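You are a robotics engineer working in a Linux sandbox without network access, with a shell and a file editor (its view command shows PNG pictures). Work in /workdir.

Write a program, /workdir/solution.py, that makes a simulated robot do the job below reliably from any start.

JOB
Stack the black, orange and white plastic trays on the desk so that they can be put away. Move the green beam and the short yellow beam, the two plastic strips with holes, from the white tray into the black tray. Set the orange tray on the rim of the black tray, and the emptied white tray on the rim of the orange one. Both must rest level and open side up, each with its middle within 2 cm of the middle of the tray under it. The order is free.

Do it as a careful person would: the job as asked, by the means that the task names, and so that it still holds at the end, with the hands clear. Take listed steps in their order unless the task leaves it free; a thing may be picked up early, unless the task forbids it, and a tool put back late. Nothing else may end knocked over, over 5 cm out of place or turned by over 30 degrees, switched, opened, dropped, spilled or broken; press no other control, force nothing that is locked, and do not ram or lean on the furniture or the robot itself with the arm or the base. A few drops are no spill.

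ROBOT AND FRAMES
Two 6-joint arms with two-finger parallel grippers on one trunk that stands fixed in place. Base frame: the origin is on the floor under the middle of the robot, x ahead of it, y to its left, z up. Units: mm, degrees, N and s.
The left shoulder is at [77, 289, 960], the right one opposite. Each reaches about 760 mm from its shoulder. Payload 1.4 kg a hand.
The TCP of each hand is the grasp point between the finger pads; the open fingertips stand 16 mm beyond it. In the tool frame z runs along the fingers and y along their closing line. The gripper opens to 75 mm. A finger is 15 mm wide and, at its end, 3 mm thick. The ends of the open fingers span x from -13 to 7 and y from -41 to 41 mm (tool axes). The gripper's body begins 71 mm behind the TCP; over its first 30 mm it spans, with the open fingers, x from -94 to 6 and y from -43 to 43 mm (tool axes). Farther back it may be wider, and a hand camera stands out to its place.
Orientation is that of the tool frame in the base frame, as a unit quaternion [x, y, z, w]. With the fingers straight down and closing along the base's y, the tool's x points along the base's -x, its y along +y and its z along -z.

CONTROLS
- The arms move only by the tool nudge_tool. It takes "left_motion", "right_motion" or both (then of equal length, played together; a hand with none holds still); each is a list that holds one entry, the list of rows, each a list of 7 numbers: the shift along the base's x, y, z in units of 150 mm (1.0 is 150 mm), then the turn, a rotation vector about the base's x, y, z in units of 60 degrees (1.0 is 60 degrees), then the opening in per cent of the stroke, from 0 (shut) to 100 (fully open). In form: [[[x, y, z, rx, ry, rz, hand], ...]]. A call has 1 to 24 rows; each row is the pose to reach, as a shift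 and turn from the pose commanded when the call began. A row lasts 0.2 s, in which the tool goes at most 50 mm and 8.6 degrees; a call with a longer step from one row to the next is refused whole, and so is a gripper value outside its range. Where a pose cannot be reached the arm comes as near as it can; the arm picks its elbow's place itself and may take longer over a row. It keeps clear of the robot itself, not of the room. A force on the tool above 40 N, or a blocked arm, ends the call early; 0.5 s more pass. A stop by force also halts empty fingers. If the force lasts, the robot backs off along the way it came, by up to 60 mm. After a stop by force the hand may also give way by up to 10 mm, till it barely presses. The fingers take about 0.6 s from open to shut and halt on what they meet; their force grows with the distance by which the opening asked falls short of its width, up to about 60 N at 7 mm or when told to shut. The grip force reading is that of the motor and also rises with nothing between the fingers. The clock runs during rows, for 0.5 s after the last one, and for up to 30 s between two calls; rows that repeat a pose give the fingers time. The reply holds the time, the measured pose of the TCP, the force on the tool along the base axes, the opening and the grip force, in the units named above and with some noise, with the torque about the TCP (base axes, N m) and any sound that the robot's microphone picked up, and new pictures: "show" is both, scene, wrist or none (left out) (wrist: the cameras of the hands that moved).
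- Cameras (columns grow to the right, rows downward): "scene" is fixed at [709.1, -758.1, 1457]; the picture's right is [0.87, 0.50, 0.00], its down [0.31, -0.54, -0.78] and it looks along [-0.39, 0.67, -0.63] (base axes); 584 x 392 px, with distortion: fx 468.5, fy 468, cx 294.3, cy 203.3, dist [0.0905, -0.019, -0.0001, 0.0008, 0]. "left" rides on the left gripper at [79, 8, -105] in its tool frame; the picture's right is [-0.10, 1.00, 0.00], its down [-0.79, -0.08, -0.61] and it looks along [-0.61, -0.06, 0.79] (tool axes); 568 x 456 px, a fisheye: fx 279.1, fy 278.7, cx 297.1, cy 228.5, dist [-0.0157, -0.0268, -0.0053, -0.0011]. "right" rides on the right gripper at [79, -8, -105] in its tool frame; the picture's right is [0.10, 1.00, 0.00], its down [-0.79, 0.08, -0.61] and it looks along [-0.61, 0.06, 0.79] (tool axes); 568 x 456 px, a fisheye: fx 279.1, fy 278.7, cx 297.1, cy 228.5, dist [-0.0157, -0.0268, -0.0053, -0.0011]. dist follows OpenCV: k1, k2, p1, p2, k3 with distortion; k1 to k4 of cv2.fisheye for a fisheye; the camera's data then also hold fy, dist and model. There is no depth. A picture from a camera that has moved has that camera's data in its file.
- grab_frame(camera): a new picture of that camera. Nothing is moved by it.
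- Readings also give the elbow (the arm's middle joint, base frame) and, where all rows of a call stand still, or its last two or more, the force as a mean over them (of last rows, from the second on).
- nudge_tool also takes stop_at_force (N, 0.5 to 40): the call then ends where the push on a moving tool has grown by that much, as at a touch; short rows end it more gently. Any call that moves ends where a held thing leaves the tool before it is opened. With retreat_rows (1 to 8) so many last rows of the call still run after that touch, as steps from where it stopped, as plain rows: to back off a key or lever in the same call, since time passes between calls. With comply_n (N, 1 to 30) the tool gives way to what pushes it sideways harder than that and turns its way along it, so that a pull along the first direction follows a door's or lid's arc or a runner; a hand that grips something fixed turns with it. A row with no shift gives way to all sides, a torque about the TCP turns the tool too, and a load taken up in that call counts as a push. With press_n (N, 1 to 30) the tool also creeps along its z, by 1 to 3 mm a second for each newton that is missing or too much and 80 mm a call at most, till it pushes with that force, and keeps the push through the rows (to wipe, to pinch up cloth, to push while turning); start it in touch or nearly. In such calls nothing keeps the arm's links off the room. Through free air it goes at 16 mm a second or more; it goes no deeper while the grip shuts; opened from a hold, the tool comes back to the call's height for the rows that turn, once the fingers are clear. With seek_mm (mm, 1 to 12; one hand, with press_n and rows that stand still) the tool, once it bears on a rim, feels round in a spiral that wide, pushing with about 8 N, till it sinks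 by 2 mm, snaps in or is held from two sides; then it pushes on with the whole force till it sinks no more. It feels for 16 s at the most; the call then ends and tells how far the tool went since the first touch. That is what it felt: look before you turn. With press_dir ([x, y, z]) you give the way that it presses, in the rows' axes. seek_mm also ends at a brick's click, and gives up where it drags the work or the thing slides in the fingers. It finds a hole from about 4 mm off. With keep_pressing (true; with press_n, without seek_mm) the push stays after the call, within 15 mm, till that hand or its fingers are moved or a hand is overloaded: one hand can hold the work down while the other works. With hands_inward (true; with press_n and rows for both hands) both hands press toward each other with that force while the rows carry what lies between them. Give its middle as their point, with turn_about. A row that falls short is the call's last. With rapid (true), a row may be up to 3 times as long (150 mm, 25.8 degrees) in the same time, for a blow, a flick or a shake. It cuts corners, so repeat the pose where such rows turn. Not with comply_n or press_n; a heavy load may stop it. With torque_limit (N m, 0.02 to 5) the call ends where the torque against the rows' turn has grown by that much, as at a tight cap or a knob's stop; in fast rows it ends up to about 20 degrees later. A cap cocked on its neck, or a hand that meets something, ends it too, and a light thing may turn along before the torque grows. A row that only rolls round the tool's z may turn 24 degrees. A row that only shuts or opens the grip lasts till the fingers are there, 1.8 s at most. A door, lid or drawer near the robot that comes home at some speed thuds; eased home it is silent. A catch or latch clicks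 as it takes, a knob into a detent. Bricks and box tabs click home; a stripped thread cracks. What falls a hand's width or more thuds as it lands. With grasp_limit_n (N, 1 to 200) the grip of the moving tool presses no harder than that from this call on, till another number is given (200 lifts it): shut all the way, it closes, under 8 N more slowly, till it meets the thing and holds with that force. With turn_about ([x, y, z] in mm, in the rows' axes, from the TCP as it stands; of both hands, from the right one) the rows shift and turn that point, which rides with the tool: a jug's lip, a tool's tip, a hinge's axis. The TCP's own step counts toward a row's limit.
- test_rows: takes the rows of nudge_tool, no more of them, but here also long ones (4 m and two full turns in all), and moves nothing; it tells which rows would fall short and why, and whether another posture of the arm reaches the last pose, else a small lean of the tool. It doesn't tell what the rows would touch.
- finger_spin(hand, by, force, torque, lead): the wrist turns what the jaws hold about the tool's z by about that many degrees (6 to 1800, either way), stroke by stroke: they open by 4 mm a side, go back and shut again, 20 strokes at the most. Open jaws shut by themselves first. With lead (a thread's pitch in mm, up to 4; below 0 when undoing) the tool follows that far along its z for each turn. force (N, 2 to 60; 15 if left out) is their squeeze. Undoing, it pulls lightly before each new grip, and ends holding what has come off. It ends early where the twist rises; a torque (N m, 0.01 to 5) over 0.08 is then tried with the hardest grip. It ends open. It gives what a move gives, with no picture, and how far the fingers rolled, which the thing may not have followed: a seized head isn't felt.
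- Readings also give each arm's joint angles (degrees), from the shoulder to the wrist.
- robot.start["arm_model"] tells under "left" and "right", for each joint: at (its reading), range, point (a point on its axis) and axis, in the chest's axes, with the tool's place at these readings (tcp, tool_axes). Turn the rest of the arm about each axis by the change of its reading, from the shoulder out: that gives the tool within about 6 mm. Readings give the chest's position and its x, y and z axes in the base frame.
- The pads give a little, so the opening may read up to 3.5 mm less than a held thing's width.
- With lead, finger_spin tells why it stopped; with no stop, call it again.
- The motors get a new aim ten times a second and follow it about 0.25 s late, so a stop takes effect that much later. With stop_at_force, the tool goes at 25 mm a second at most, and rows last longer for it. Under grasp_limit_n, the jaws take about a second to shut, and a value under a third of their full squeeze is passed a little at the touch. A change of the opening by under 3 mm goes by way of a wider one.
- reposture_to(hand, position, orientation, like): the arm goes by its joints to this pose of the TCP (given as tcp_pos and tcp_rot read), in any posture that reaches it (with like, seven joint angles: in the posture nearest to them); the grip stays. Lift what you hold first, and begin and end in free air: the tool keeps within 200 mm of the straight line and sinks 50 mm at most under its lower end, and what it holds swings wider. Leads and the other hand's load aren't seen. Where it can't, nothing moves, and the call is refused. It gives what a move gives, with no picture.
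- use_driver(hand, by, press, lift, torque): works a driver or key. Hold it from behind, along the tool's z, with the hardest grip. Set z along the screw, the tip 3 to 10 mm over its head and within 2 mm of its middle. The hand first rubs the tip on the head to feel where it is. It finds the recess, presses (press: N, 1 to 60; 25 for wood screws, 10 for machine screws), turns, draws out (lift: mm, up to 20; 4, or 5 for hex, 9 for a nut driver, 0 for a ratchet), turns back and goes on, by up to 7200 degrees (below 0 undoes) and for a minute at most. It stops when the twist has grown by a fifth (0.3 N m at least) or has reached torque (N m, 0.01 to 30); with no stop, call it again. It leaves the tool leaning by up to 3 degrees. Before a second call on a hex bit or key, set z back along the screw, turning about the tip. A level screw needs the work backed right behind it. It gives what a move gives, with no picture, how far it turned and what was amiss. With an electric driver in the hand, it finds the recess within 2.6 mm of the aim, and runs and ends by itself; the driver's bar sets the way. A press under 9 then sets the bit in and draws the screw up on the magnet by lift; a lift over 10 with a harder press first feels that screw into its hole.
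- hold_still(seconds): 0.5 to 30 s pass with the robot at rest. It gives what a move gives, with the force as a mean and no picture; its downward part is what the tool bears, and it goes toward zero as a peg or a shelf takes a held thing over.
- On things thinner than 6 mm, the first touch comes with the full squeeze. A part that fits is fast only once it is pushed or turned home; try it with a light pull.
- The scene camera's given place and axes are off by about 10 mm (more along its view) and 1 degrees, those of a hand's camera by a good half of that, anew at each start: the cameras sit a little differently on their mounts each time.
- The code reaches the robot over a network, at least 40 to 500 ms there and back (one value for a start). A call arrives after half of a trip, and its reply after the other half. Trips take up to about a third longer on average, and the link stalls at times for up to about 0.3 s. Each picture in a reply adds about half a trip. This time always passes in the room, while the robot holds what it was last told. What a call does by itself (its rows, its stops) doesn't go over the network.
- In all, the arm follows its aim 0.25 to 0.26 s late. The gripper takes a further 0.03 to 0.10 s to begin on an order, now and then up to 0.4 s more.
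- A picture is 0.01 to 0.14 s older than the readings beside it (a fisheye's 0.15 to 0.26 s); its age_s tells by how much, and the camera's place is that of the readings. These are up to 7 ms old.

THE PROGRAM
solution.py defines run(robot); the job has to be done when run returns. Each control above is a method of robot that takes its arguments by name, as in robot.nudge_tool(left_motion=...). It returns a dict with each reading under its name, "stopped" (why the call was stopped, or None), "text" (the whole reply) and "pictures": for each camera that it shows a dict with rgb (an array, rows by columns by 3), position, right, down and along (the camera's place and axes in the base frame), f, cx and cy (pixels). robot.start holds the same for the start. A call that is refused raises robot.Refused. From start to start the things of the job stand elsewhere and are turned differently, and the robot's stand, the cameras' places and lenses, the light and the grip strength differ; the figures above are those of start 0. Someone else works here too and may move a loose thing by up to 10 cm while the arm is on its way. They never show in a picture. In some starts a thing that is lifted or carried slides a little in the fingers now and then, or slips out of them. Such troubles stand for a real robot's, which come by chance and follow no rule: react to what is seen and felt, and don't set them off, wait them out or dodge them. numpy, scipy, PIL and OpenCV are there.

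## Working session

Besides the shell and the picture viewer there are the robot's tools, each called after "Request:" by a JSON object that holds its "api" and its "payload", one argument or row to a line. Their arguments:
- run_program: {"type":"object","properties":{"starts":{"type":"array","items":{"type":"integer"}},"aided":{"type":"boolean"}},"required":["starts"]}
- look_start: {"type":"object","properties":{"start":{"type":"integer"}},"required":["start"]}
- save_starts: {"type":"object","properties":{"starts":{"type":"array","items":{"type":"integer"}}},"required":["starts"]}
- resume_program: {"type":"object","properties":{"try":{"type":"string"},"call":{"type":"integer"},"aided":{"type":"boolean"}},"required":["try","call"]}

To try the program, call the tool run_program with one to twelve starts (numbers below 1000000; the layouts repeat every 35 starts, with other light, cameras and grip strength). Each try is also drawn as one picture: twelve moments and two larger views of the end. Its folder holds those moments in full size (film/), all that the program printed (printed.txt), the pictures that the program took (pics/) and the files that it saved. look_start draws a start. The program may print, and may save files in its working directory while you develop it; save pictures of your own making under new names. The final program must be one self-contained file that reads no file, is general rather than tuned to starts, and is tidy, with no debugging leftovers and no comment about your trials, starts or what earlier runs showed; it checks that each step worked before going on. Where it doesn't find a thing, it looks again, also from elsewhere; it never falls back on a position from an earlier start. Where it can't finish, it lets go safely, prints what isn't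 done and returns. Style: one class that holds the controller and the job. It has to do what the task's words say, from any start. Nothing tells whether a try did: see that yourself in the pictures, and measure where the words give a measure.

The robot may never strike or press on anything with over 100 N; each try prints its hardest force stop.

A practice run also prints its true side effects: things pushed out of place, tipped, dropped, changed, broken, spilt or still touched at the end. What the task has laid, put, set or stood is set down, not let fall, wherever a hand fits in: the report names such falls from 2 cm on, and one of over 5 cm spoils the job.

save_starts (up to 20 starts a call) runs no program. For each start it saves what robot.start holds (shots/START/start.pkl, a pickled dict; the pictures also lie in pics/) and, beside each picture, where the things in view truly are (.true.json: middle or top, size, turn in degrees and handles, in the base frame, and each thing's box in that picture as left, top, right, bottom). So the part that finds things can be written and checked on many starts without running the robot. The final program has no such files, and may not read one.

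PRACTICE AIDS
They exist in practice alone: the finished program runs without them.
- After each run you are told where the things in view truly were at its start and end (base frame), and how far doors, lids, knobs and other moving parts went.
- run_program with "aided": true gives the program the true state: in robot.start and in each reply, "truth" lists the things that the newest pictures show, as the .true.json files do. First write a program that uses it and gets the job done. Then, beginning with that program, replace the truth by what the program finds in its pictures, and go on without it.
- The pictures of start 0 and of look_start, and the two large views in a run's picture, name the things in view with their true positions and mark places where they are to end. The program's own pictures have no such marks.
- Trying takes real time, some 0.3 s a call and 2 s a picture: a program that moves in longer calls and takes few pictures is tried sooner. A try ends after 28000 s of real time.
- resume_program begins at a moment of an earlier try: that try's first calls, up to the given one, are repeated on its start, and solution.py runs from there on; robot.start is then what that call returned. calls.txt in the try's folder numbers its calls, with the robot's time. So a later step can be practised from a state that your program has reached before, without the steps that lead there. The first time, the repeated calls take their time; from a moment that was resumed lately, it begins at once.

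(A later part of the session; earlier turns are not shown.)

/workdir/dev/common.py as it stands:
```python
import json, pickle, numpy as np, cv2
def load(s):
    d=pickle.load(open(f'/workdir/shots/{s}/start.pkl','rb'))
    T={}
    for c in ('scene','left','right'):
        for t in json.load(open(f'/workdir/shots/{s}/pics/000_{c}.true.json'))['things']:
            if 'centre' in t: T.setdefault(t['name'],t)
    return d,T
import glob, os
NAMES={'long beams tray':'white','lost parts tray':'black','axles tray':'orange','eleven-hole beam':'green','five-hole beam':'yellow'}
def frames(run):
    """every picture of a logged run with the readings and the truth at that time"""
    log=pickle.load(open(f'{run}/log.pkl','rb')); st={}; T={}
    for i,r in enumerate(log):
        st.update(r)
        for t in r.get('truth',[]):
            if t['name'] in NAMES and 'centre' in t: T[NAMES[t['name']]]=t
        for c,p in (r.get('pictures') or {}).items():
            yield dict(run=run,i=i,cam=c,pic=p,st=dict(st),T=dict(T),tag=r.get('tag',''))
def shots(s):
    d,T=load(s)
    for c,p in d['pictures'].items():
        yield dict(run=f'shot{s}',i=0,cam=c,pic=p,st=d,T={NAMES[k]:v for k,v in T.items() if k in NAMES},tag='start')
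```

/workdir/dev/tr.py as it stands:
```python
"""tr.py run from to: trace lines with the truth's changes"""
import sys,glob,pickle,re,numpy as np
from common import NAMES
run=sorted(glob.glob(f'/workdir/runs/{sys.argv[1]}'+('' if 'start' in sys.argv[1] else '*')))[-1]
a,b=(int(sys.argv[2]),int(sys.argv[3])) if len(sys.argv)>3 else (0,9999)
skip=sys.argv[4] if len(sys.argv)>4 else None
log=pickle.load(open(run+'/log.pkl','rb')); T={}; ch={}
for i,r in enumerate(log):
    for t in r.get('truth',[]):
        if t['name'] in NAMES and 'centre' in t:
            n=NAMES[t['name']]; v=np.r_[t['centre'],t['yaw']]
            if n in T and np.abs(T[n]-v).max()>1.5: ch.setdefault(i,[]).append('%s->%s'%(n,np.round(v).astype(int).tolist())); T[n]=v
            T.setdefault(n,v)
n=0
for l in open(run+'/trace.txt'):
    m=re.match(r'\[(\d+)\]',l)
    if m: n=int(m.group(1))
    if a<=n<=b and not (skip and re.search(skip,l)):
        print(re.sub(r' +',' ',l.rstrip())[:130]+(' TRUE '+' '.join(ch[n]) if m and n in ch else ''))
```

Request:
{"api": "run_program", "payload": {
  "starts": [5,10],
  "aided": true
}}

```text
start 5: the program ran to its end; ended at 253 s after 92 calls; force stops 0; side effects: none; picture: runs/022_start5/film.png
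truly, at the start (base frame, mm): eleven-hole beam middle [500.0, -180.0, 749.0], turned -90.0 degrees; lost parts tray top [455.0, 66.0, 743.0], turned -176.0 degrees; five-hole beam middle [455.0, -180.0, 749.0], turned -90.0 degrees; axles tray middle [405.0, 277.0, 760.0], turned -90.0 degrees; lost parts tray middle [455.0, 66.0, 760.0], turned -176.0 degrees; long beams tray middle [480.0, -180.0, 760.0], turned -90.0 degrees; main keyboard first system key middle [393.0, -492.0, 757.0], slid to -0.0 (shut 0.0, open 4.0); main keyboard first control key middle [387.0, -469.0, 757.0], slid to -0.0 (shut 0.0, open 4.0); main keyboard first alt key middle [400.0, -515.0, 757.0], slid to -0.0 (shut 0.0, open 4.0); main keyboard first shift key middle [408.0, -473.0, 757.0], slid to -0.0 (shut 0.0, open 4.0); main keyboard letter z key middle [416.0, -503.0, 757.0], slid to -0.0 (shut 0.0, open 4.0); main keyboard letter x key middle [422.0, -521.0, 757.0], slid to -0.0 (shut 0.0, open 4.0); main keyboard letter c key middle [427.0, -539.0, 757.0], slid to -0.0 (shut 0.0, open 4.0); main keyboard letter a key middle [432.0, -489.0, 757.0], slid to -0.0 (shut 0.0, open 4.0); main keyboard caps lock key middle [425.0, -463.0, 757.0], slid to -0.0 (shut 0.0, open 4.0); main keyboard letter s key middle [437.0, -507.0, 757.0], slid to -0.0 (shut 0.0, open 4.0)
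truly, at the end (base frame, mm): eleven-hole beam middle [428.0, 61.0, 749.0], turned -136.0 degrees; lost parts tray top [455.0, 66.0, 743.0], turned -176.0 degrees; five-hole beam middle [408.0, 86.0, 749.0], turned -138.0 degrees; axles tray middle [455.0, 69.0, 800.0], turned -86.0 degrees; lost parts tray middle [455.0, 66.0, 760.0], turned -176.0 degrees; long beams tray middle [455.0, 70.0, 840.0], turned -155.0 degrees; main keyboard first control key middle [387.0, -469.0, 757.0], slid to -0.0 (shut 0.0, open 4.0); main keyboard first shift key middle [408.0, -473.0, 757.0], slid to -0.0 (shut 0.0, open 4.0); main keyboard caps lock key middle [425.0, -463.0, 757.0], slid to -0.0 (shut 0.0, open 4.0); main keyboard first system key middle [393.0, -492.0, 757.0], slid to -0.0 (shut 0.0, open 4.0); main keyboard tab key middle [442.0, -456.0, 757.0], slid to -0.0 (shut 0.0, open 4.0); main keyboard grave key middle [459.0, -446.0, 757.0], slid to -0.0 (shut 0.0, open 4.0); main keyboard letter a key middle [432.0, -489.0, 757.0], slid to -0.0 (shut 0.0, open 4.0); main keyboard letter z key middle [416.0, -503.0, 757.0], slid to -0.0 (shut 0.0, open 4.0); main keyboard letter q key middle [449.0, -479.0, 757.0], slid to -0.0 (shut 0.0, open 4.0); main keyboard digit one key middle [465.0, -464.0, 757.0], slid to -0.0 (shut 0.0, open 4.0)
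truly, parts that move: main keyboard first system key slides from 0 (shut) to 4 (open) mm: -0 at the start, -0 to -0 on the way, -0 at the end; main keyboard first control key slides from 0 (shut) to 4 (open) mm: -0 at the start, -0 to -0 on the way, -0 at the end; main keyboard first alt key slides from 0 (shut) to 4 (open) mm: -0 at the start, -0 to -0 on the way, -0 at the end; main keyboard first shift key slides from 0 (shut) to 4 (open) mm: -0 at the start, -0 to -0 on the way, -0 at the end; main keyboard letter z key slides from 0 (shut) to 4 (open) mm: -0 at the start, -0 to -0 on the way, -0 at the end; main keyboard letter x key slides from 0 (shut) to 4 (open) mm: -0 at the start, -0 to -0 on the way, -0 at the end; main keyboard letter c key slides from 0 (shut) to 4 (open) mm: -0 at the start, -0 to -0 on the way, -0 at the end; main keyboard letter a key slides from 0 (shut) to 4 (open) mm: -0 at the start, -0 to -0 on the way, -0 at the end
done [92]

start 10: the program ran to its end; ended at 226 s after 89 calls; force stops 0; side effects: none; picture: runs/022_start10/film.png
truly, at the start (base frame, mm): eleven-hole beam middle [600.0, -280.0, 749.0], turned -90.0 degrees; lost parts tray top [594.0, -45.0, 743.0], turned 57.0 degrees; five-hole beam middle [555.0, -280.0, 749.0], turned -90.0 degrees; axles tray middle [656.0, 182.0, 760.0], turned -90.0 degrees; lost parts tray middle [594.0, -45.0, 760.0], turned 57.0 degrees; long beams tray middle [580.0, -280.0, 760.0], turned -90.0 degrees; main keyboard first control key middle [487.0, -569.0, 757.0], slid to -0.0 (shut 0.0, open 4.0); main keyboard first system key middle [493.0, -592.0, 757.0], slid to -0.0 (shut 0.0, open 4.0); main keyboard first shift key middle [508.0,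 -573.0, 757.0], slid to -0.0 (shut 0.0, open 4.0); main keyboard first alt key middle [500.0, -615.0, 757.0], slid to -0.0 (shut 0.0, open 4.0); main keyboard caps lock key middle [525.0, -564.0, 757.0], slid to -0.0 (shut 0.0, open 4.0); main keyboard letter z key middle [516.0, -603.0, 757.0], slid to -0.0 (shut 0.0, open 4.0); main keyboard letter a key middle [532.0, -589.0, 757.0], slid to -0.0 (shut 0.0, open 4.0); main keyboard tab key middle [542.0, -556.0, 757.0], slid to -0.0 (shut 0.0, open 4.0); main keyboard letter x key middle [521.0, -621.0, 757.0], slid to -0.0 (shut 0.0, open 4.0); main keyboard letter s key middle [537.0, -607.0, 757.0], slid to -0.0 (shut 0.0, open 4.0)
truly, at the end (base frame, mm): eleven-hole beam middle [577.0, -66.0, 749.0], turned -169.0 degrees; lost parts tray top [593.0, -41.0, 743.0], turned 57.0 degrees; axles tray middle [594.0, -42.0, 800.0], turned -49.0 degrees; lost parts tray middle [593.0, -41.0, 760.0], turned 57.0 degrees; long beams tray middle [592.0, -42.0, 840.0], turned -119.0 degrees; main keyboard first control key middle [487.0, -569.0, 757.0], slid to -0.0 (shut 0.0, open 4.0); main keyboard first shift key middle [508.0, -573.0, 757.0], slid to -0.0 (shut 0.0, open 4.0); main keyboard caps lock key middle [525.0, -564.0, 757.0], slid to -0.0 (shut 0.0, open 4.0); main keyboard first system key middle [493.0, -592.0, 757.0], slid to -0.0 (shut 0.0, open 4.0); main keyboard tab key middle [542.0, -556.0, 757.0], slid to -0.0 (shut 0.0, open 4.0); main keyboard grave key middle [559.0, -546.0, 757.0], slid to -0.0 (shut 0.0, open 4.0); red ball middle [620.0, -468.0, 766.0], turned -90.0 degrees; main keyboard letter a key middle [532.0, -589.0, 757.0], slid to -0.0 (shut 0.0, open 4.0); main keyboard letter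 z key middle [516.0, -603.0, 757.0], slid to -0.0 (shut 0.0, open 4.0); main keyboard first alt key middle [500.0, -615.0, 757.0], slid to -0.0 (shut 0.0, open 4.0); main keyboard escape key middle [585.0, -539.0, 757.0], slid to -0.0 (shut 0.0, open 4.0)
truly, parts that move: main keyboard first control key slides from 0 (shut) to 4 (open) mm: -0 at the start, -0 to -0 on the way, -0 at the end; main keyboard first system key slides from 0 (shut) to 4 (open) mm: -0 at the start, -0 to -0 on the way, -0 at the end; main keyboard first shift key slides from 0 (shut) to 4 (open) mm: -0 at the start, -0 to -0 on the way, -0 at the end; main keyboard first alt key slides from 0 (shut) to 4 (open) mm: -0 at the start, -0 to -0 on the way, -0 at the end; main keyboard caps lock key slides from 0 (shut) to 4 (open) mm: -0 at the start, -0 to -0 on the way, -0 at the end; main keyboard letter z key slides from 0 (shut) to 4 (open) mm: -0 at the start, -0 to -0 on the way, -0 at the end; main keyboard letter a key slides from 0 (shut) to 4 (open) mm: -0 at the start, -0 to -0 on the way, -0 at the end; main keyboard tab key slides from 0 (shut) to 4 (open) mm: -0 at the start, -0 to -0 on the way, -0 at the end
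a thing has been moved [45]
done [89]
```

Request:
{"api": "run_program", "payload": {
  "starts": [35,48,54,60,67,38,42,47],
  "aided": false
}}

```text
start 35: the program ran to its end; ended at 210 s after 78 calls; force stops 0; side effects: none; picture: runs/023_start35/film.png
truly, at the start (base frame, mm): eleven-hole beam middle [550.0, -230.0, 749.0], turned -90.0 degrees; lost parts tray top [603.0, -3.0, 743.0], turned 123.0 degrees; five-hole beam middle [505.0, -230.0, 749.0], turned -90.0 degrees; axles tray middle [530.0, 311.0, 760.0], turned -90.0 degrees; lost parts tray middle [603.0, -3.0, 760.0], turned 123.0 degrees; long beams tray middle [530.0, -230.0, 760.0], turned -90.0 degrees; main keyboard first control key middle [437.0, -519.0, 757.0], slid to -0.0 (shut 0.0, open 4.0); main keyboard first system key middle [443.0, -542.0, 757.0], slid to -0.0 (shut 0.0, open 4.0); main keyboard first alt key middle [450.0, -565.0, 757.0], slid to -0.0 (shut 0.0, open 4.0); main keyboard first shift key middle [458.0, -523.0, 757.0], slid to -0.0 (shut 0.0, open 4.0); main keyboard letter z key middle [466.0, -553.0, 757.0], slid to -0.0 (shut 0.0, open 4.0); main keyboard caps lock key middle [475.0, -513.0, 757.0], slid to -0.0 (shut 0.0, open 4.0); main keyboard letter x key middle [471.0, -571.0, 757.0], slid to -0.0 (shut 0.0, open 4.0); main keyboard letter a key middle [482.0, -539.0, 757.0], slid to -0.0 (shut 0.0, open 4.0); main keyboard letter c key middle [477.0, -590.0, 757.0], slid to -0.0 (shut 0.0, open 4.0); main keyboard letter s key middle [487.0, -557.0, 757.0], slid to -0.0 (shut 0.0, open 4.0)
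truly, at the end (base frame, mm): eleven-hole beam middle [594.0, 15.0, 749.0], turned 180.0 degrees; axles tray middle [602.0, -2.0, 800.0], turned -156.0 degrees; lost parts tray middle [603.0, -3.0, 760.0], turned 123.0 degrees; long beams tray middle [603.0, -1.0, 840.0], turned -92.0 degrees; main keyboard first control key middle [437.0, -519.0, 757.0], slid to -0.0 (shut 0.0, open 4.0); main keyboard first shift key middle [458.0, -523.0, 757.0], slid to -0.0 (shut 0.0, open 4.0); main keyboard caps lock key middle [475.0, -513.0, 757.0], slid to -0.0 (shut 0.0, open 4.0); main keyboard first system key middle [443.0, -542.0, 757.0], slid to -0.0 (shut 0.0, open 4.0); main keyboard tab key middle [492.0, -506.0, 757.0], slid to -0.0 (shut 0.0, open 4.0); main keyboard grave key middle [509.0, -496.0, 757.0], slid to -0.0 (shut 0.0, open 4.0); main keyboard letter a key middle [482.0, -539.0, 757.0], slid to -0.0 (shut 0.0, open 4.0); red ball middle [570.0, -418.0, 766.0], turned -90.0 degrees; main keyboard letter z key middle [466.0, -553.0, 757.0], slid to -0.0 (shut 0.0, open 4.0); main keyboard letter q key middle [499.0, -529.0, 757.0], slid to -0.0 (shut 0.0, open 4.0); main keyboard first alt key middle [450.0, -565.0, 757.0], slid to -0.0 (shut 0.0, open 4.0); main keyboard digit one key middle [514.0, -514.0, 757.0], slid to -0.0 (shut 0.0, open 4.0)
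truly, parts that move: main keyboard first control key slides from 0 (shut) to 4 (open) mm: -0 at the start, -0 to -0 on the way, -0 at the end; main keyboard first system key slides from 0 (shut) to 4 (open) mm: -0 at the start, -0 to -0 on the way, -0 at the end; main keyboard first alt key slides from 0 (shut) to 4 (open) mm: -0 at the start, -0 to -0 on the way, -0 at the end; main keyboard first shift key slides from 0 (shut) to 4 (open) mm: -0 at the start, -0 to -0 on the way, -0 at the end; main keyboard letter z key slides from 0 (shut) to 4 (open) mm: -0 at the start, -0 to -0 on the way, -0 at the end; main keyboard caps lock key slides from 0 (shut) to 4 (open) mm: -0 at the start, -0 to -0 on the way, -0 at the end; main keyboard letter x key slides from 0 (shut) to 4 (open) mm: -0 at the start, -0 to -0 on the way, -0 at the end; main keyboard letter a key slides from 0 (shut) to 4 (open) mm: -0 at the start, -0 to -0 on the way, -0 at the end
done [78]

start 48: the program ran to its end; ended at 222 s after 86 calls; force stops 0; side effects: none; picture: runs/023_start48/film.png
truly, at the start (base frame, mm): eleven-hole beam middle [550.0, -230.0, 749.0], turned -90.0 degrees; lost parts tray top [501.0, 69.0, 743.0], turned 156.0 degrees; five-hole beam middle [505.0, -230.0, 749.0], turned -90.0 degrees; axles tray middle [594.0, 334.0, 760.0], turned -90.0 degrees; lost parts tray middle [501.0, 69.0, 760.0], turned 156.0 degrees; long beams tray middle [530.0, -230.0, 760.0], turned -90.0 degrees; red ball middle [570.0, -418.0, 766.0], turned -90.0 degrees
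truly, at the end (base frame, mm): eleven-hole beam middle [474.0, 78.0, 749.0], turned -163.0 degrees; lost parts tray top [501.0, 69.0, 743.0], turned 156.0 degrees; axles tray middle [503.0, 71.0, 800.0], turned -114.0 degrees; lost parts tray middle [501.0, 69.0, 760.0], turned 156.0 degrees; long beams tray middle [501.0, 65.0, 840.0], turned -11.0 degrees; main keyboard first control key middle [437.0, -519.0, 757.0], slid to -0.0 (shut 0.0, open 4.0); main keyboard first shift key middle [458.0, -523.0, 757.0], slid to -0.0 (shut 0.0, open 4.0); main keyboard caps lock key middle [475.0, -513.0, 757.0], slid to -0.0 (shut 0.0, open 4.0); main keyboard tab key middle [492.0, -506.0, 757.0], slid to -0.0 (shut 0.0, open 4.0); main keyboard first system key middle [443.0, -542.0, 757.0], slid to -0.0 (shut 0.0, open 4.0); main keyboard grave key middle [509.0, -496.0, 757.0], slid to -0.0 (shut 0.0, open 4.0); red ball middle [570.0, -418.0, 766.0], turned -90.0 degrees; main keyboard letter a key middle [482.0, -539.0, 757.0], slid to -0.0 (shut 0.0, open 4.0); main keyboard escape key middle [535.0, -489.0, 757.0], slid to -0.0 (shut 0.0, open 4.0); main keyboard letter z key middle [466.0, -553.0, 757.0], slid to -0.0 (shut 0.0, open 4.0); main keyboard letter q key middle [499.0, -529.0, 757.0], slid to -0.0 (shut 0.0, open 4.0)
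truly, parts that move: main keyboard escape key slides from 0 (shut) to 4 (open) mm: -0 at the start, -0 to -0 on the way, -0 at the end; main keyboard tab key slides from 0 (shut) to 4 (open) mm: -0 at the start, -0 to -0 on the way, -0 at the end; main keyboard caps lock key slides from 0 (shut) to 4 (open) mm: -0 at the start, -0 to -0 on the way, -0 at the end; main keyboard first control key slides from 0 (shut) to 4 (open) mm: -0 at the start, -0 to -0 on the way, -0 at the end; main keyboard first shift key slides from 0 (shut) to 4 (open) mm: -0 at the start, -0 to -0 on the way, -0 at the end; spare mouse second button slides from 0 (shut) to 1 (open) mm: -0 at the start, -0 to -0 on the way, -0 at the end; main keyboard first system key slides from 0 (shut) to 4 (open) mm: -0 at the start, -0 to -0 on the way, -0 at the end; spare mouse wheel turns from 0 (shut) to 360 (open) degrees: -0 at the start, -0 to -0 on the way, -0 at the end
done [86]

start 54: the program ran to its end; ended at 241 s after 90 calls; force stops 0; side effects: none; picture: runs/023_start54/film.png
truly, at the start (base frame, mm): eleven-hole beam middle [550.0, -180.0, 749.0], turned -90.0 degrees; lost parts tray top [486.0, 14.0, 743.0], turned 168.0 degrees; five-hole beam middle [505.0, -180.0, 749.0], turned -90.0 degrees; axles tray middle [477.0, 405.0, 760.0], turned -90.0 degrees; lost parts tray middle [486.0, 14.0, 760.0], turned 168.0 degrees; long beams tray middle [530.0, -180.0, 760.0], turned -90.0 degrees; main keyboard first control key middle [437.0, -469.0, 757.0], slid to -0.0 (shut 0.0, open 4.0); main keyboard first system key middle [443.0, -492.0, 757.0], slid to -0.0 (shut 0.0, open 4.0); main keyboard first shift key middle [458.0, -473.0, 757.0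], slid to -0.0 (shut 0.0, open 4.0); main keyboard first alt key middle [450.0, -515.0, 757.0], slid to -0.0 (shut 0.0, open 4.0); main keyboard letter z key middle [466.0, -503.0, 757.0], slid to -0.0 (shut 0.0, open 4.0); main keyboard caps lock key middle [475.0, -463.0, 757.0], slid to -0.0 (shut 0.0, open 4.0); main keyboard letter x key middle [471.0, -521.0, 757.0], slid to -0.0 (shut 0.0, open 4.0); main keyboard letter a key middle [482.0, -489.0, 757.0], slid to -0.0 (shut 0.0, open 4.0); main keyboard tab key middle [492.0, -456.0, 757.0], slid to -0.0 (shut 0.0, open 4.0); main keyboard letter s key middle [487.0, -507.0, 757.0], slid to -0.0 (shut 0.0, open 4.0)
truly, at the end (base frame, mm): five-hole beam middle [447.0, 41.0, 749.0], turned -156.0 degrees; axles tray middle [488.0, 20.0, 800.0], turned -102.0 degrees; lost parts tray middle [486.0, 14.0, 760.0], turned 168.0 degrees; long beams tray middle [490.0, 20.0, 840.0], turned -37.0 degrees; main keyboard first control key middle [437.0, -469.0, 757.0], slid to -0.0 (shut 0.0, open 4.0); main keyboard first shift key middle [458.0, -473.0, 757.0], slid to -0.0 (shut 0.0, open 4.0); main keyboard first system key middle [443.0, -492.0, 757.0], slid to -0.0 (shut 0.0, open 4.0); main keyboard caps lock key middle [475.0, -463.0, 757.0], slid to -0.0 (shut 0.0, open 4.0); main keyboard tab key middle [492.0, -456.0, 757.0], slid to -0.0 (shut 0.0, open 4.0); main keyboard first alt key middle [450.0, -515.0, 757.0], slid to -0.0 (shut 0.0, open 4.0); main keyboard grave key middle [509.0, -446.0, 757.0], slid to -0.0 (shut 0.0, open 4.0); main keyboard letter z key middle [466.0, -503.0, 757.0], slid to -0.0 (shut 0.0, open 4.0); main keyboard letter a key middle [482.0, -489.0, 757.0], slid to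 -0.0 (shut 0.0, open 4.0); main keyboard letter q key middle [499.0, -479.0, 757.0], slid to -0.0 (shut 0.0, open 4.0); main keyboard digit one key middle [514.0, -464.0, 757.0], slid to -0.0 (shut 0.0, open 4.0); main keyboard letter s key middle [487.0, -507.0, 757.0], slid to -0.0 (shut 0.0, open 4.0)
truly, parts that move: main keyboard first control key slides from 0 (shut) to 4 (open) mm: -0 at the start, -0 to -0 on the way, -0 at the end; main keyboard first system key slides from 0 (shut) to 4 (open) mm: -0 at the start, -0 to -0 on the way, -0 at the end; main keyboard first shift key slides from 0 (shut) to 4 (open) mm: -0 at the start, -0 to -0 on the way, -0 at the end; main keyboard first alt key slides from 0 (shut) to 4 (open) mm: -0 at the start, -0 to -0 on the way, -0 at the end; main keyboard letter z key slides from 0 (shut) to 4 (open) mm: -0 at the start, -0 to -0 on the way, -0 at the end; main keyboard caps lock key slides from 0 (shut) to 4 (open) mm: -0 at the start, -0 to -0 on the way, -0 at the end; main keyboard letter x key slides from 0 (shut) to 4 (open) mm: -0 at the start, -0 to -0 on the way, -0 at the end; main keyboard letter a key slides from 0 (shut) to 4 (open) mm: -0 at the start, -0 to -0 on the way, -0 at the end
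done [90]

start 60: the program ran to its end; ended at 233 s after 85 calls; force stops 0; side effects: none; picture: runs/023_start60/film.png
truly, at the start (base frame, mm): eleven-hole beam middle [550.0, -230.0, 749.0], turned -90.0 degrees; lost parts tray top [536.0, 66.0, 743.0], turned 12.0 degrees; five-hole beam middle [505.0, -230.0, 749.0], turned -90.0 degrees; axles tray middle [599.0, 350.0, 760.0], turned -90.0 degrees; lost parts tray middle [536.0, 66.0, 760.0], turned 12.0 degrees; long beams tray middle [530.0, -230.0, 760.0], turned -90.0 degrees; main keyboard first control key middle [437.0, -519.0, 757.0], slid to -0.0 (shut 0.0, open 4.0); main keyboard first system key middle [443.0, -542.0, 757.0], slid to -0.0 (shut 0.0, open 4.0); main keyboard first shift key middle [458.0, -523.0, 757.0], slid to -0.0 (shut 0.0, open 4.0); main keyboard first alt key middle [450.0, -565.0, 757.0], slid to -0.0 (shut 0.0, open 4.0); main keyboard caps lock key middle [475.0, -513.0, 757.0], slid to -0.0 (shut 0.0, open 4.0); main keyboard letter z key middle [466.0, -553.0, 757.0], slid to -0.0 (shut 0.0, open 4.0); main keyboard letter a key middle [482.0, -539.0, 757.0], slid to -0.0 (shut 0.0, open 4.0); main keyboard tab key middle [492.0, -506.0, 757.0], slid to -0.0 (shut 0.0, open 4.0); main keyboard letter x key middle [471.0, -571.0, 757.0], slid to -0.0 (shut 0.0, open 4.0); main keyboard letter s key middle [487.0, -557.0, 757.0], slid to -0.0 (shut 0.0, open 4.0)
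truly, at the end (base frame, mm): five-hole beam middle [488.0, 73.0, 749.0], turned -150.0 degrees; axles tray middle [537.0, 65.0, 800.0], turned -98.0 degrees; lost parts tray middle [536.0, 66.0, 760.0], turned 12.0 degrees; long beams tray middle [541.0, 65.0, 840.0], turned -7.0 degrees; main keyboard first control key middle [437.0, -519.0, 757.0], slid to -0.0 (shut 0.0, open 4.0); main keyboard first shift key middle [458.0, -523.0, 757.0], slid to -0.0 (shut 0.0, open 4.0); main keyboard caps lock key middle [475.0, -513.0, 757.0], slid to -0.0 (shut 0.0, open 4.0); main keyboard first system key middle [443.0, -542.0, 757.0], slid to -0.0 (shut 0.0, open 4.0); main keyboard tab key middle [492.0, -506.0, 757.0], slid to -0.0 (shut 0.0, open 4.0); main keyboard grave key middle [509.0, -496.0, 757.0], slid to -0.0 (shut 0.0, open 4.0); red ball middle [570.0, -418.0, 766.0], turned -90.0 degrees; main keyboard letter a key middle [482.0, -539.0, 757.0], slid to -0.0 (shut 0.0, open 4.0); main keyboard letter z key middle [466.0, -553.0, 757.0], slid to -0.0 (shut 0.0, open 4.0); main keyboard escape key middle [535.0, -489.0, 757.0], slid to -0.0 (shut 0.0, open 4.0); main keyboard letter q key middle [499.0, -529.0, 757.0], slid to -0.0 (shut 0.0, open 4.0); main keyboard digit one key middle [514.0, -514.0, 757.0], slid to -0.0 (shut 0.0, open 4.0)
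truly, parts that move: main keyboard first control key slides from 0 (shut) to 4 (open) mm: -0 at the start, -0 to -0 on the way, -0 at the end; main keyboard first system key slides from 0 (shut) to 4 (open) mm: -0 at the start, -0 to -0 on the way, -0 at the end; main keyboard first shift key slides from 0 (shut) to 4 (open) mm: -0 at the start, -0 to -0 on the way, -0 at the end; main keyboard first alt key slides from 0 (shut) to 4 (open) mm: -0 at the start, -0 to -0 on the way, -0 at the end; main keyboard caps lock key slides from 0 (shut) to 4 (open) mm: -0 at the start, -0 to -0 on the way, -0 at the end; main keyboard letter z key slides from 0 (shut) to 4 (open) mm: -0 at the start, -0 to -0 on the way, -0 at the end; main keyboard letter a key slides from 0 (shut) to 4 (open) mm: -0 at the start, -0 to -0 on the way, -0 at the end; main keyboard tab key slides from 0 (shut) to 4 (open) mm: -0 at the start, -0 to -0 on the way, -0 at the end
done [85]

start 67: the program ran to its end; ended at 241 s after 84 calls; force stops 0; side effects: none; picture: runs/023_start67/film.png
truly, at the start (base frame, mm): eleven-hole beam middle [600.0, -230.0, 749.0], turned -90.0 degrees; lost parts tray top [576.0, -23.0, 743.0], turned 179.0 degrees; five-hole beam middle [555.0, -230.0, 749.0], turned -90.0 degrees; axles tray middle [511.0, 232.0, 760.0], turned -90.0 degrees; lost parts tray middle [576.0, -23.0, 760.0], turned 179.0 degrees; long beams tray middle [580.0, -230.0, 760.0], turned -90.0 degrees; red ball middle [620.0, -418.0, 766.0], turned -90.0 degrees; main keyboard first control key middle [487.0, -519.0, 757.0], slid to -0.0 (shut 0.0, open 4.0); main keyboard caps lock key middle [525.0, -514.0, 757.0], slid to -0.0 (shut 0.0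, open 4.0); main keyboard first shift key middle [508.0, -523.0, 757.0], slid to -0.0 (shut 0.0, open 4.0); main keyboard tab key middle [542.0, -506.0, 757.0], slid to -0.0 (shut 0.0, open 4.0); main keyboard grave key middle [559.0, -496.0, 757.0], slid to -0.0 (shut 0.0, open 4.0); main keyboard escape key middle [585.0, -489.0, 757.0], slid to -0.0 (shut 0.0, open 4.0); main keyboard first system key middle [493.0, -542.0, 757.0], slid to -0.0 (shut 0.0, open 4.0); main keyboard digit one key middle [564.0, -514.0, 757.0], slid to -0.0 (shut 0.0, open 4.0); main keyboard letter q key middle [549.0, -529.0, 757.0], slid to -0.0 (shut 0.0, open 4.0)
truly, at the end (base frame, mm): eleven-hole beam middle [550.0, -26.0, 749.0], turned -142.0 degrees; five-hole beam middle [531.0, 0.0, 749.0], turned -149.0 degrees; axles tray middle [577.0, -23.0, 800.0], turned -73.0 degrees; lost parts tray middle [576.0, -23.0, 760.0], turned 179.0 degrees; long beams tray middle [578.0, -20.0, 840.0], turned -131.0 degrees; main keyboard first control key middle [487.0, -519.0, 757.0], slid to -0.0 (shut 0.0, open 4.0); main keyboard first shift key middle [508.0, -523.0, 757.0], slid to -0.0 (shut 0.0, open 4.0); main keyboard first system key middle [493.0, -542.0, 757.0], slid to -0.0 (shut 0.0, open 4.0); main keyboard caps lock key middle [525.0, -514.0, 757.0], slid to -0.0 (shut 0.0, open 4.0); main keyboard tab key middle [542.0, -506.0, 757.0], slid to -0.0 (shut 0.0, open 4.0); main keyboard grave key middle [559.0, -496.0, 757.0], slid to -0.0 (shut 0.0, open 4.0); main keyboard first alt key middle [500.0, -565.0, 757.0], slid to -0.0 (shut 0.0, open 4.0); main keyboard letter z key middle [516.0, -553.0, 757.0], slid to -0.0 (shut 0.0, open 4.0); main keyboard letter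 a key middle [532.0, -539.0, 757.0], slid to -0.0 (shut 0.0, open 4.0); main keyboard letter q key middle [549.0, -529.0, 757.0], slid to -0.0 (shut 0.0, open 4.0); main keyboard digit one key middle [564.0, -514.0, 757.0], slid to -0.0 (shut 0.0, open 4.0)
truly, parts that move: main keyboard first control key slides from 0 (shut) to 4 (open) mm: -0 at the start, -0 to -0 on the way, -0 at the end; main keyboard caps lock key slides from 0 (shut) to 4 (open) mm: -0 at the start, -0 to -0 on the way, -0 at the end; main keyboard first shift key slides from 0 (shut) to 4 (open) mm: -0 at the start, -0 to -0 on the way, -0 at the end; main keyboard tab key slides from 0 (shut) to 4 (open) mm: -0 at the start, -0 to -0 on the way, -0 at the end; main keyboard grave key slides from 0 (shut) to 4 (open) mm: -0 at the start, -0 to -0 on the way, -0 at the end; main keyboard escape key slides from 0 (shut) to 4 (open) mm: -0 at the start, -0 to -0 on the way, -0 at the end; main keyboard first system key slides from 0 (shut) to 4 (open) mm: -0 at the start, -0 to -0 on the way, -0 at the end; main keyboard digit one key slides from 0 (shut) to 4 (open) mm: -0 at the start, -0 to -0 on the way, -0 at the end
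done [84]

start 38: the program ran to its end; ended at 239 s after 81 calls; force stops 0; side effects: none; picture: runs/023_start38/film.png
truly, at the start (base frame, mm): eleven-hole beam middle [550.0, -180.0, 749.0], turned -90.0 degrees; lost parts tray top [605.0, 94.0, 743.0], turned 23.0 degrees; five-hole beam middle [505.0, -180.0, 749.0], turned -90.0 degrees; axles tray middle [481.0, 404.0, 760.0], turned -90.0 degrees; lost parts tray middle [605.0, 94.0, 760.0], turned 23.0 degrees; long beams tray middle [530.0, -180.0, 760.0], turned -90.0 degrees; main keyboard first control key middle [437.0, -469.0, 757.0], slid to -0.0 (shut 0.0, open 4.0); main keyboard first system key middle [443.0, -492.0, 757.0], slid to -0.0 (shut 0.0, open 4.0); main keyboard first alt key middle [450.0, -515.0, 757.0], slid to -0.0 (shut 0.0, open 4.0); main keyboard first shift key middle [458.0, -473.0, 757.0], slid to -0.0 (shut 0.0, open 4.0); main keyboard letter z key middle [466.0, -503.0, 757.0], slid to -0.0 (shut 0.0, open 4.0); main keyboard letter x key middle [471.0, -521.0, 757.0], slid to -0.0 (shut 0.0, open 4.0); main keyboard caps lock key middle [475.0, -463.0, 757.0], slid to -0.0 (shut 0.0, open 4.0); main keyboard letter a key middle [482.0, -489.0, 757.0], slid to -0.0 (shut 0.0, open 4.0); main keyboard letter c key middle [477.0, -540.0, 757.0], slid to -0.0 (shut 0.0, open 4.0); main keyboard letter s key middle [487.0, -507.0, 757.0], slid to -0.0 (shut 0.0, open 4.0)
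truly, at the end (base frame, mm): eleven-hole beam middle [589.0, 76.0, 749.0], turned -132.0 degrees; lost parts tray top [605.0, 94.0, 743.0], turned 23.0 degrees; five-hole beam middle [557.0, 98.0, 749.0], turned -152.0 degrees; axles tray middle [604.0, 84.0, 800.0], turned -59.0 degrees; lost parts tray middle [605.0, 94.0, 760.0], turned 23.0 degrees; long beams tray middle [606.0, 86.0, 840.0], turned -132.0 degrees; main keyboard first control key middle [437.0, -469.0, 757.0], slid to -0.0 (shut 0.0, open 4.0); main keyboard first shift key middle [458.0, -473.0, 757.0], slid to -0.0 (shut 0.0, open 4.0); main keyboard first system key middle [443.0, -492.0, 757.0], slid to -0.0 (shut 0.0, open 4.0); main keyboard caps lock key middle [475.0, -463.0, 757.0], slid to -0.0 (shut 0.0, open 4.0); main keyboard tab key middle [492.0, -456.0, 757.0], slid to -0.0 (shut 0.0, open 4.0); main keyboard first alt key middle [450.0, -515.0, 757.0], slid to -0.0 (shut 0.0, open 4.0); main keyboard grave key middle [509.0, -446.0, 757.0], slid to -0.0 (shut 0.0, open 4.0); main keyboard letter z key middle [466.0, -503.0, 757.0], slid to -0.0 (shut 0.0, open 4.0); main keyboard letter a key middle [482.0, -489.0, 757.0], slid to -0.0 (shut 0.0, open 4.0); main keyboard letter q key middle [499.0, -479.0, 757.0], slid to -0.0 (shut 0.0, open 4.0)
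truly, parts that move: main keyboard first control key slides from 0 (shut) to 4 (open) mm: -0 at the start, -0 to -0 on the way, -0 at the end; main keyboard first system key slides from 0 (shut) to 4 (open) mm: -0 at the start, -0 to -0 on the way, -0 at the end; main keyboard first alt key slides from 0 (shut) to 4 (open) mm: -0 at the start, -0 to -0 on the way, -0 at the end; main keyboard first shift key slides from 0 (shut) to 4 (open) mm: -0 at the start, -0 to -0 on the way, -0 at the end; main keyboard letter z key slides from 0 (shut) to 4 (open) mm: -0 at the start, -0 to -0 on the way, -0 at the end; main keyboard letter x key slides from 0 (shut) to 4 (open) mm: -0 at the start, -0 to -0 on the way, -0 at the end; main keyboard caps lock key slides from 0 (shut) to 4 (open) mm: -0 at the start, -0 to -0 on the way, -0 at the end; main keyboard letter a key slides from 0 (shut) to 4 (open) mm: -0 at the start, -0 to -0 on the way, -0 at the end
done [81]

start 42: the program ran to its end; ended at 224 s after 79 calls; force stops 0; side effects: none; picture: runs/023_start42/film.png
truly, at the start (base frame, mm): eleven-hole beam middle [600.0, -280.0, 749.0], turned -90.0 degrees; lost parts tray top [649.0, -38.0, 743.0], turned 35.0 degrees; five-hole beam middle [555.0, -280.0, 749.0], turned -90.0 degrees; axles tray middle [647.0, 295.0, 760.0], turned -90.0 degrees; lost parts tray middle [649.0, -38.0, 760.0], turned 35.0 degrees; long beams tray middle [580.0, -280.0, 760.0], turned -90.0 degrees; main keyboard first control key middle [487.0, -569.0, 757.0], slid to -0.0 (shut 0.0, open 4.0); main keyboard first system key middle [493.0, -592.0, 757.0], slid to -0.0 (shut 0.0, open 4.0); main keyboard first shift key middle [508.0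, -573.0, 757.0], slid to -0.0 (shut 0.0, open 4.0); main keyboard first alt key middle [500.0, -615.0, 757.0], slid to -0.0 (shut 0.0, open 4.0); main keyboard letter z key middle [516.0, -603.0, 757.0], slid to -0.0 (shut 0.0, open 4.0); main keyboard caps lock key middle [525.0, -564.0, 757.0], slid to -0.0 (shut 0.0, open 4.0); main keyboard letter x key middle [521.0, -621.0, 757.0], slid to -0.0 (shut 0.0, open 4.0); main keyboard letter a key middle [532.0, -589.0, 757.0], slid to -0.0 (shut 0.0, open 4.0); main keyboard tab key middle [542.0, -556.0, 757.0], slid to -0.0 (shut 0.0, open 4.0); main keyboard letter s key middle [537.0, -607.0, 757.0], slid to -0.0 (shut 0.0, open 4.0)
truly, at the end (base frame, mm): eleven-hole beam middle [622.0, -46.0, 749.0], turned -179.0 degrees; axles tray middle [650.0, -37.0, 800.0], turned -81.0 degrees; lost parts tray middle [649.0, -38.0, 760.0], turned 35.0 degrees; long beams tray middle [651.0, -38.0, 840.0], turned -25.0 degrees; main keyboard first control key middle [487.0, -569.0, 757.0], slid to -0.0 (shut 0.0, open 4.0); main keyboard first shift key middle [508.0, -573.0, 757.0], slid to -0.0 (shut 0.0, open 4.0); main keyboard caps lock key middle [525.0, -564.0, 757.0], slid to -0.0 (shut 0.0, open 4.0); main keyboard first system key middle [493.0, -592.0, 757.0], slid to -0.0 (shut 0.0, open 4.0); main keyboard tab key middle [542.0, -556.0, 757.0], slid to -0.0 (shut 0.0, open 4.0); main keyboard grave key middle [559.0, -546.0, 757.0], slid to -0.0 (shut 0.0, open 4.0); red ball middle [620.0, -468.0, 766.0], turned -90.0 degrees; main keyboard letter a key middle [532.0, -589.0, 757.0], slid to -0.0 (shut 0.0, open 4.0); main keyboard letter z key middle [516.0, -603.0, 757.0], slid to -0.0 (shut 0.0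, open 4.0); main keyboard first alt key middle [500.0, -615.0, 757.0], slid to -0.0 (shut 0.0, open 4.0); main keyboard letter q key middle [549.0, -579.0, 757.0], slid to -0.0 (shut 0.0, open 4.0); main keyboard escape key middle [585.0, -539.0, 757.0], slid to -0.0 (shut 0.0, open 4.0)
truly, parts that move: main keyboard first control key slides from 0 (shut) to 4 (open) mm: -0 at the start, -0 to -0 on the way, -0 at the end; main keyboard first system key slides from 0 (shut) to 4 (open) mm: -0 at the start, -0 to -0 on the way, -0 at the end; main keyboard first shift key slides from 0 (shut) to 4 (open) mm: -0 at the start, -0 to -0 on the way, -0 at the end; main keyboard first alt key slides from 0 (shut) to 4 (open) mm: -0 at the start, -0 to -0 on the way, -0 at the end; main keyboard letter z key slides from 0 (shut) to 4 (open) mm: -0 at the start, -0 to -0 on the way, -0 at the end; main keyboard caps lock key slides from 0 (shut) to 4 (open) mm: -0 at the start, -0 to -0 on the way, -0 at the end; main keyboard letter x key slides from 0 (shut) to 4 (open) mm: -0 at the start, -0 to -0 on the way, -0 at the end; main keyboard letter a key slides from 0 (shut) to 4 (open) mm: -0 at the start, -0 to -0 on the way, -0 at the end
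done [79]

start 47: the program ran to its end; ended at 241 s after 90 calls; force stops 0; side effects: none; picture: runs/023_start47/film.png
truly, at the start (base frame, mm): eleven-hole beam middle [500.0, -180.0, 749.0], turned -90.0 degrees; lost parts tray top [539.0, 158.0, 743.0], turned 158.0 degrees; five-hole beam middle [455.0, -180.0, 749.0], turned -90.0 degrees; axles tray middle [541.0, 379.0, 760.0], turned -90.0 degrees; lost parts tray middle [539.0, 158.0, 760.0], turned 158.0 degrees; long beams tray middle [480.0, -180.0, 760.0], turned -90.0 degrees; main keyboard first control key middle [387.0, -469.0, 757.0], slid to -0.0 (shut 0.0, open 4.0); main keyboard first system key middle [393.0, -492.0, 757.0], slid to -0.0 (shut 0.0, open 4.0); main keyboard first shift key middle [408.0, -473.0, 757.0], slid to -0.0 (shut 0.0, open 4.0); main keyboard first alt key middle [400.0, -515.0, 757.0], slid to -0.0 (shut 0.0, open 4.0); main keyboard letter z key middle [416.0, -503.0, 757.0], slid to -0.0 (shut 0.0, open 4.0); main keyboard caps lock key middle [425.0, -463.0, 757.0], slid to -0.0 (shut 0.0, open 4.0); main keyboard letter a key middle [432.0, -489.0, 757.0], slid to -0.0 (shut 0.0, open 4.0); main keyboard letter x key middle [422.0, -521.0, 757.0], slid to -0.0 (shut 0.0, open 4.0); main keyboard letter s key middle [437.0, -507.0, 757.0], slid to -0.0 (shut 0.0, open 4.0); main keyboard tab key middle [442.0, -456.0, 757.0], slid to -0.0 (shut 0.0, open 4.0)
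truly, at the end (base frame, mm): axles tray middle [541.0, 160.0, 800.0], turned -106.0 degrees; lost parts tray middle [539.0, 158.0, 760.0], turned 158.0 degrees; long beams tray middle [544.0, 160.0, 840.0], turned -14.0 degrees; main keyboard first control key middle [387.0, -469.0, 757.0], slid to -0.0 (shut 0.0, open 4.0); main keyboard first shift key middle [408.0, -473.0, 757.0], slid to -0.0 (shut 0.0, open 4.0); main keyboard caps lock key middle [425.0, -463.0, 757.0], slid to -0.0 (shut 0.0, open 4.0); main keyboard tab key middle [442.0, -456.0, 757.0], slid to -0.0 (shut 0.0, open 4.0); main keyboard first system key middle [393.0, -492.0, 757.0], slid to -0.0 (shut 0.0, open 4.0); main keyboard grave key middle [459.0, -446.0, 757.0], slid to -0.0 (shut 0.0, open 4.0); main keyboard letter a key middle [432.0, -489.0, 757.0], slid to -0.0 (shut 0.0, open 4.0); main keyboard letter q key middle [449.0, -479.0, 757.0], slid to -0.0 (shut 0.0, open 4.0); main keyboard digit one key middle [465.0, -464.0, 757.0], slid to -0.0 (shut 0.0, open 4.0); main keyboard escape key middle [485.0, -439.0, 757.0], slid to -0.0 (shut 0.0, open 4.0); red ball middle [520.0, -368.0, 766.0], turned -90.0 degrees; main keyboard letter z key middle [416.0, -503.0, 757.0], slid to -0.0 (shut 0.0, open 4.0); main keyboard first alt key middle [400.0, -515.0, 757.0], slid to -0.0 (shut 0.0, open 4.0)
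truly, parts that move: main keyboard first control key slides from 0 (shut) to 4 (open) mm: -0 at the start, -0 to -0 on the way, -0 at the end; main keyboard first system key slides from 0 (shut) to 4 (open) mm: -0 at the start, -0 to -0 on the way, -0 at the end; main keyboard first shift key slides from 0 (shut) to 4 (open) mm: -0 at the start, -0 to -0 on the way, -0 at the end; main keyboard first alt key slides from 0 (shut) to 4 (open) mm: -0 at the start, -0 to -0 on the way, -0 at the end; main keyboard letter z key slides from 0 (shut) to 4 (open) mm: -0 at the start, -0 to -0 on the way, -0 at the end; main keyboard caps lock key slides from 0 (shut) to 4 (open) mm: -0 at the start, -0 to -0 on the way, -0 at the end; main keyboard letter a key slides from 0 (shut) to 4 (open) mm: -0 at the start, -0 to -0 on the way, -0 at the end; main keyboard letter x key slides from 0 (shut) to 4 (open) mm: -0 at the start, -0 to -0 on the way, -0 at the end
done [90]
```

```bash
cd /workdir/dev && python3 tr.py 023_start38 40 81 "miss|ball" | cut -c1-150; ls ../runs/023_start38/pics | head -50 | tr '\n' ' '; cat mont.py
```

```text
[40] t=136.5 right rows=6 p=[542.5, -35.6, 952.1] F=[-3.5, -1.0, -2.0] w=74.5
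[41] look right
 fit black 0.71 1.00 [604.3 89.1 745.9 24.5] tilt 1.2
 set black [605.9 97.4 740. 24.1] {'alone': False}
 register black True [605.9 97.4 740. 24.1] twist [ 2.7 0.6 -3.5] shift [ -2. 12.2 -10. ]
[42] look left
 fit orange 0.63 0.94 [482.6 413.3 741.4 90.6] tilt 0.7
 set orange [482.4 411. 740. 90.6] {'alone': False}
 register orange True [482.4 411. 740. 90.6] twist [0.8 3.4 4.8] shift [ 0.2 -1.4 -2.8]
[43] t=141.9 left rows=6 p=[474.5, 505.5, 794.1] F=[-0.5, -1.0, 1.6] w=35.7
[44] look left
 fit orange 0.61 0.91 [483.6 409.3 739.5 90.3] tilt 0.2
 set orange [482.4 411. 740. 90.4] {'alone': False}
 register orange True [482.4 411. 740. 90.4] twist [0.6 3.6 4.7] shift [-1.1 0.1 -2. ]
[45] t=144.5 left rows=5 p=[475.7, 504.0, 773.1] F=[-1.2, 0.0, 1.6] w=35.7
[46] t=146.1 left rows=2 p=[475.0, 503.1, 771.5] F=[0.0, 0.8, 2.0] w=2.3
[47] t=148.3 left rows=7 p=[473.8, 502.3, 837.5] F=[0.6, 0.0, -2.8] w=2.3
[48] t=152.1 left rows=15 p=[549.5, 174.3, 839.2] F=[-6.7, 2.3, -1.1] w=2.3
[49] look right
 fit orange 0.65 0.87 [600.3 118.4 794.6 121.8] tilt 4.1
 fit black 0.49 0.41 [606.6 97.2 740.1 24.1] tilt 0.2
 fit black 0.48 0.40 [606.8 97.1 740.1 24. ] tilt 0.2
[50] t=156.1 left rows=5 p=[552.7, 156.3, 840.6] F=[-7.6, 2.9, -1.1] w=2.3
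[51] look right
 fit orange 0.64 0.86 [605.6 100.7 798.5 122.3] tilt 1.0
 fit black 0.49 0.41 [606.8 97.5 739.9 24.1] tilt 0.2
 fit black 0.49 0.41 [607. 97.7 739.9 24.1] tilt 0.3
[52] t=160.3 left rows=3 p=[551.7, 155.2, 828.5] F=[1.1, 0.5, 1.6] w=2.3
[53] look right
 fit orange 0.64 0.86 [603.7 97.7 787.1 122.2] tilt 0.6
 fit black 0.48 0.36 [606.5 97.5 739.9 24.2] tilt 0.3
 fit black 0.48 0.36 [606.6 97.6 739.9 24.2] tilt 0.3
[54] t=164.3 left rows=4 p=[554.0, 156.0, 817.6] F=[-2.3, 1.0, 1.4] w=2.3
[55] look right
 fit orange 0.64 0.86 [606.5 97. 777.1 122.3] tilt 0.2
 fit black 0.47 0.33 [606.5 97.7 739.9 24.3] tilt 0.3
 fit black 0.47 0.33 [606.6 98. 739.8 24.5] tilt 0.3
[56] t=167.8 left rows=2 p=[554.5, 155.5, 815.0] F=[2.0, -1.3, 1.4] w=26.6
[57] t=169.6 left rows=5 p=[556.5, 154.5, 864.8] F=[-1.3, -0.2, -2.5] w=26.6
[58] t=171.6 left rows=6 p=[556.6, 245.0, 863.0] F=[7.8, -1.0, -0.5] w=26.6
[59] t=174.8 left rows=12 p=[331.3, 350.2, 934.7] F=[2.1, -0.7, 0.8] w=75.0
[60] look right
 fit orange 0.60 1.00 [602.5 94.1 778.4 123.1] tilt 0.7
 fit orange 0.60 1.00 [602.9 93.5 778.3 123.8] tilt 0.4
 set orange [602.5 94.1 780. 123.1] {'alone': True}
 fit black 0.46 0.32 [606.8 97.7 739.8 24.2] tilt 0.3
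 fit black 0.46 0.32 [607. 98.2 739.7 24.3] tilt 0.4
 plan left white orange [93.8 16.5 31. ] [-90. 43.2 -0. ] 8.23
 plan right white orange [-27.4 63.8 31. ] [ 0. 46. 0.] 4.59
 viewpoint [ 512.9 -190.5 895.6] 0.11
[61] t=183.7 right rows=11 p=[514.7, -203.9, 904.5] F=[-7.7, -1.2, -2.2] w=74.5
[62] look right
 fit white 0.77 1.00 [ 530.3 -170.5 728.3 91.4] tilt 0.9
 set white [ 531.5 -180.4 740. 90.7] {'alone': False}
 register white True [ 531.5 -180.4 740. 90.7] twist [ 1.9 0.8 -2.6] shift [0. 0. 1.5]
 fit orange 0.60 0.88 [602.1 84.7 780.3 122.2] tilt 0.2
 set orange [602.1 84.7 780. 122.2] {}
 plan right white orange [-23.7 63.8 31. ] [ 0. 46. 0.] 4.40
[63] t=192.4 right rows=21 p=[467.3, -204.1, 859.3] F=[-4.0, 1.1, 0.8] w=35.8
 viewpoint [585.4 271.5 972.6] 2.91
[64] t=198.7 left rows=15 p=[588.3, 271.3, 978.9] F=[-6.2, -1.0, -1.4] w=75.0
[65] look left
 fit orange 0.69 1.00 [602.3 90.3 784.2 120.7] tilt 0.6
 set orange [602.1 84.7 780. 121.3] {'alone': False}
 register orange True [602.1 84.7 780. 121.3] twist [0.2 3. 4.2] shift [-4.5 -4. -7.9]
 fit black 0.59 0.43 [603.4 92.9 739.5 22.5] tilt 0.1
 fit black 0.59 0.43 [603.3 93.1 739.6 22.6] tilt 0.1
 set black [603.4 92.9 740. 22.5] {'alone': True}
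[66] look right
 fit white 0.66 0.80 [ 535.6 -178.5 748.1 88.7] tilt 3.3
 fit white 0.66 0.80 [ 535.7 -178.4 748.1 88.7] tilt 3.4
 set white [ 531.5 -180.4 740. 89.5] {'alone': False}
 register white True [ 531.5 -180.4 740. 89.5] twist [-0.7 2.4 -1. ] shift [ 2.1 0.3 -2.6]
[67] t=205.6 right rows=13 p=[466.8, -204.7, 773.9] F=[-0.4, 0.3, 2.0] w=35.8
[68] t=207.0 right rows=2 p=[466.5, -204.2, 773.8] F=[-0.8, -0.5, 2.1] w=2.4
[69] t=209.6 right rows=9 p=[464.0, -204.7, 880.1] F=[0.1, 0.4, -3.2] w=2.4
[70] t=213.0 right rows=13 p=[533.5, 108.5, 876.2] F=[-7.0, -5.1, -1.2] w=2.4
[71] look left
 fit white 0.58 0.74 [595.8 77.5 840.2 47.3] tilt 2.2
 fit white 0.58 0.75 [596.7 76.3 839.4 47.3] tilt 2.5
 fit orange 0.54 0.40 [601.8 84.2 780.2 121.1] tilt 0.1
 fit orange 0.54 0.40 [601.6 83.9 780.1 120.9] tilt 0.2
[72] t=217.0 right rows=4 p=[538.7, 114.3, 865.9] F=[-6.4, -4.6, -1.6] w=2.4
[73] look left
 fit white 0.62 0.74 [599.5 86.8 826.4 49. ] tilt 0.3
 fit white 0.62 0.74 [599.5 86.8 826.5 49. ] tilt 0.3
 fit orange 0.54 0.33 [601.1 83.5 780. 121.5] tilt 0.2
 fit orange 0.54 0.33 [600.7 82.7 779.7 121.3] tilt 0.2
[74] t=220.8 right rows=4 p=[542.3, 113.4, 858.8] F=[-2.3, -0.9, 1.6] w=2.4
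[75] look left
 fit white 0.63 0.74 [603.2 85.2 819.5 48.4] tilt 0.4
 fit white 0.63 0.74 [603.2 85.2 819.5 48.4] tilt 0.4
 fit orange 0.53 0.32 [601.2 83.5 780.1 121.4] tilt 0.1
 fit orange 0.53 0.32 [600.7 82.7 779.8 121.3] tilt 0.2
[76] t=224.2 right rows=2 p=[542.8, 113.3, 855.8] F=[1.4, 1.3, -0.1] w=26.1
[77] t=226.0 right rows=5 p=[545.2, 114.3, 907.9] F=[-0.8, -0.2, -2.4] w=26.1
[78] t=228.0 right rows=6 p=[547.5, 25.3, 910.8] F=[8.4, 5.5, 0.9] w=26.1
[79] t=232.6 right rows=19 p=[330.0, -352.0, 936.1] F=[-1.4, 1.1, -3.1] w=74.9
[80] look left
 fit white 0.67 1.00 [603. 86. 819.4 48. ] tilt 0.6
 fit white 0.67 1.00 [603. 86. 819.4 48. ] tilt 0.6
 set white [603. 86. 820. 48.] {'alone': True}
 fit orange 0.53 0.32 [601.1 83.5 780.1 121.4] tilt 0.1
 fit orange 0.53 0.32 [600.6 82.6 779.8 121.2] tilt 0.2
[81] t=238.4 left rows=14 p=[334.2, 353.6, 938.5] F=[3.2, 0.6, 0.9] w=75.0
PRINT done
cpu 95
000_left.json 000_left.png 000_right.json 000_right.png 000_scene.json 000_scene.png 001_scene.json 001_scene.png 006_right.json 006_right.png 009_right.json 009_right.png 012_right.json 012_right.png 019_right.json 019_right.png 020_right.json 020_right.png 022_right.json 022_right.png 029_right.json 029_right.png 032_right.json 032_right.png 035_right.json 035_right.png 042_right.json 042_right.png 043_right.json 043_right.png 049_right.json 049_right.png 052_left.json 052_left.png 056_right.json 056_right.png 057_left.json 057_left.png 059_left.json 059_left.png 065_right.json 065_right.png 068_right.json 068_right.png 070_right.json 070_right.png 073_right.json 073_right.png 079_right.json 079_right.png import sys,cv2,glob,numpy as np
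def mont(ims,out,cols=3,size=(568,456)):
    ims=[cv2.resize(i,size) if i.shape[1::-1]!=size else i for i in ims]
    while len(ims)%cols: ims.append(ims[0]*0)
    cv2.imwrite(out,np.vstack([np.hstack(ims[i:i+cols]) for i in range(0,len(ims),cols)]))
if __name__=='__main__':
    ims=[]
    for f in sys.argv[1:]:
        im=cv2.imread(f); cv2.putText(im,f.split('/')[-1][:-4],(5,20),0,0.7,(0,255,255),2); ims.append(im)
    mont(ims,'/workdir/dev/m0.png',3 if len(ims)!=4 else 2)
```

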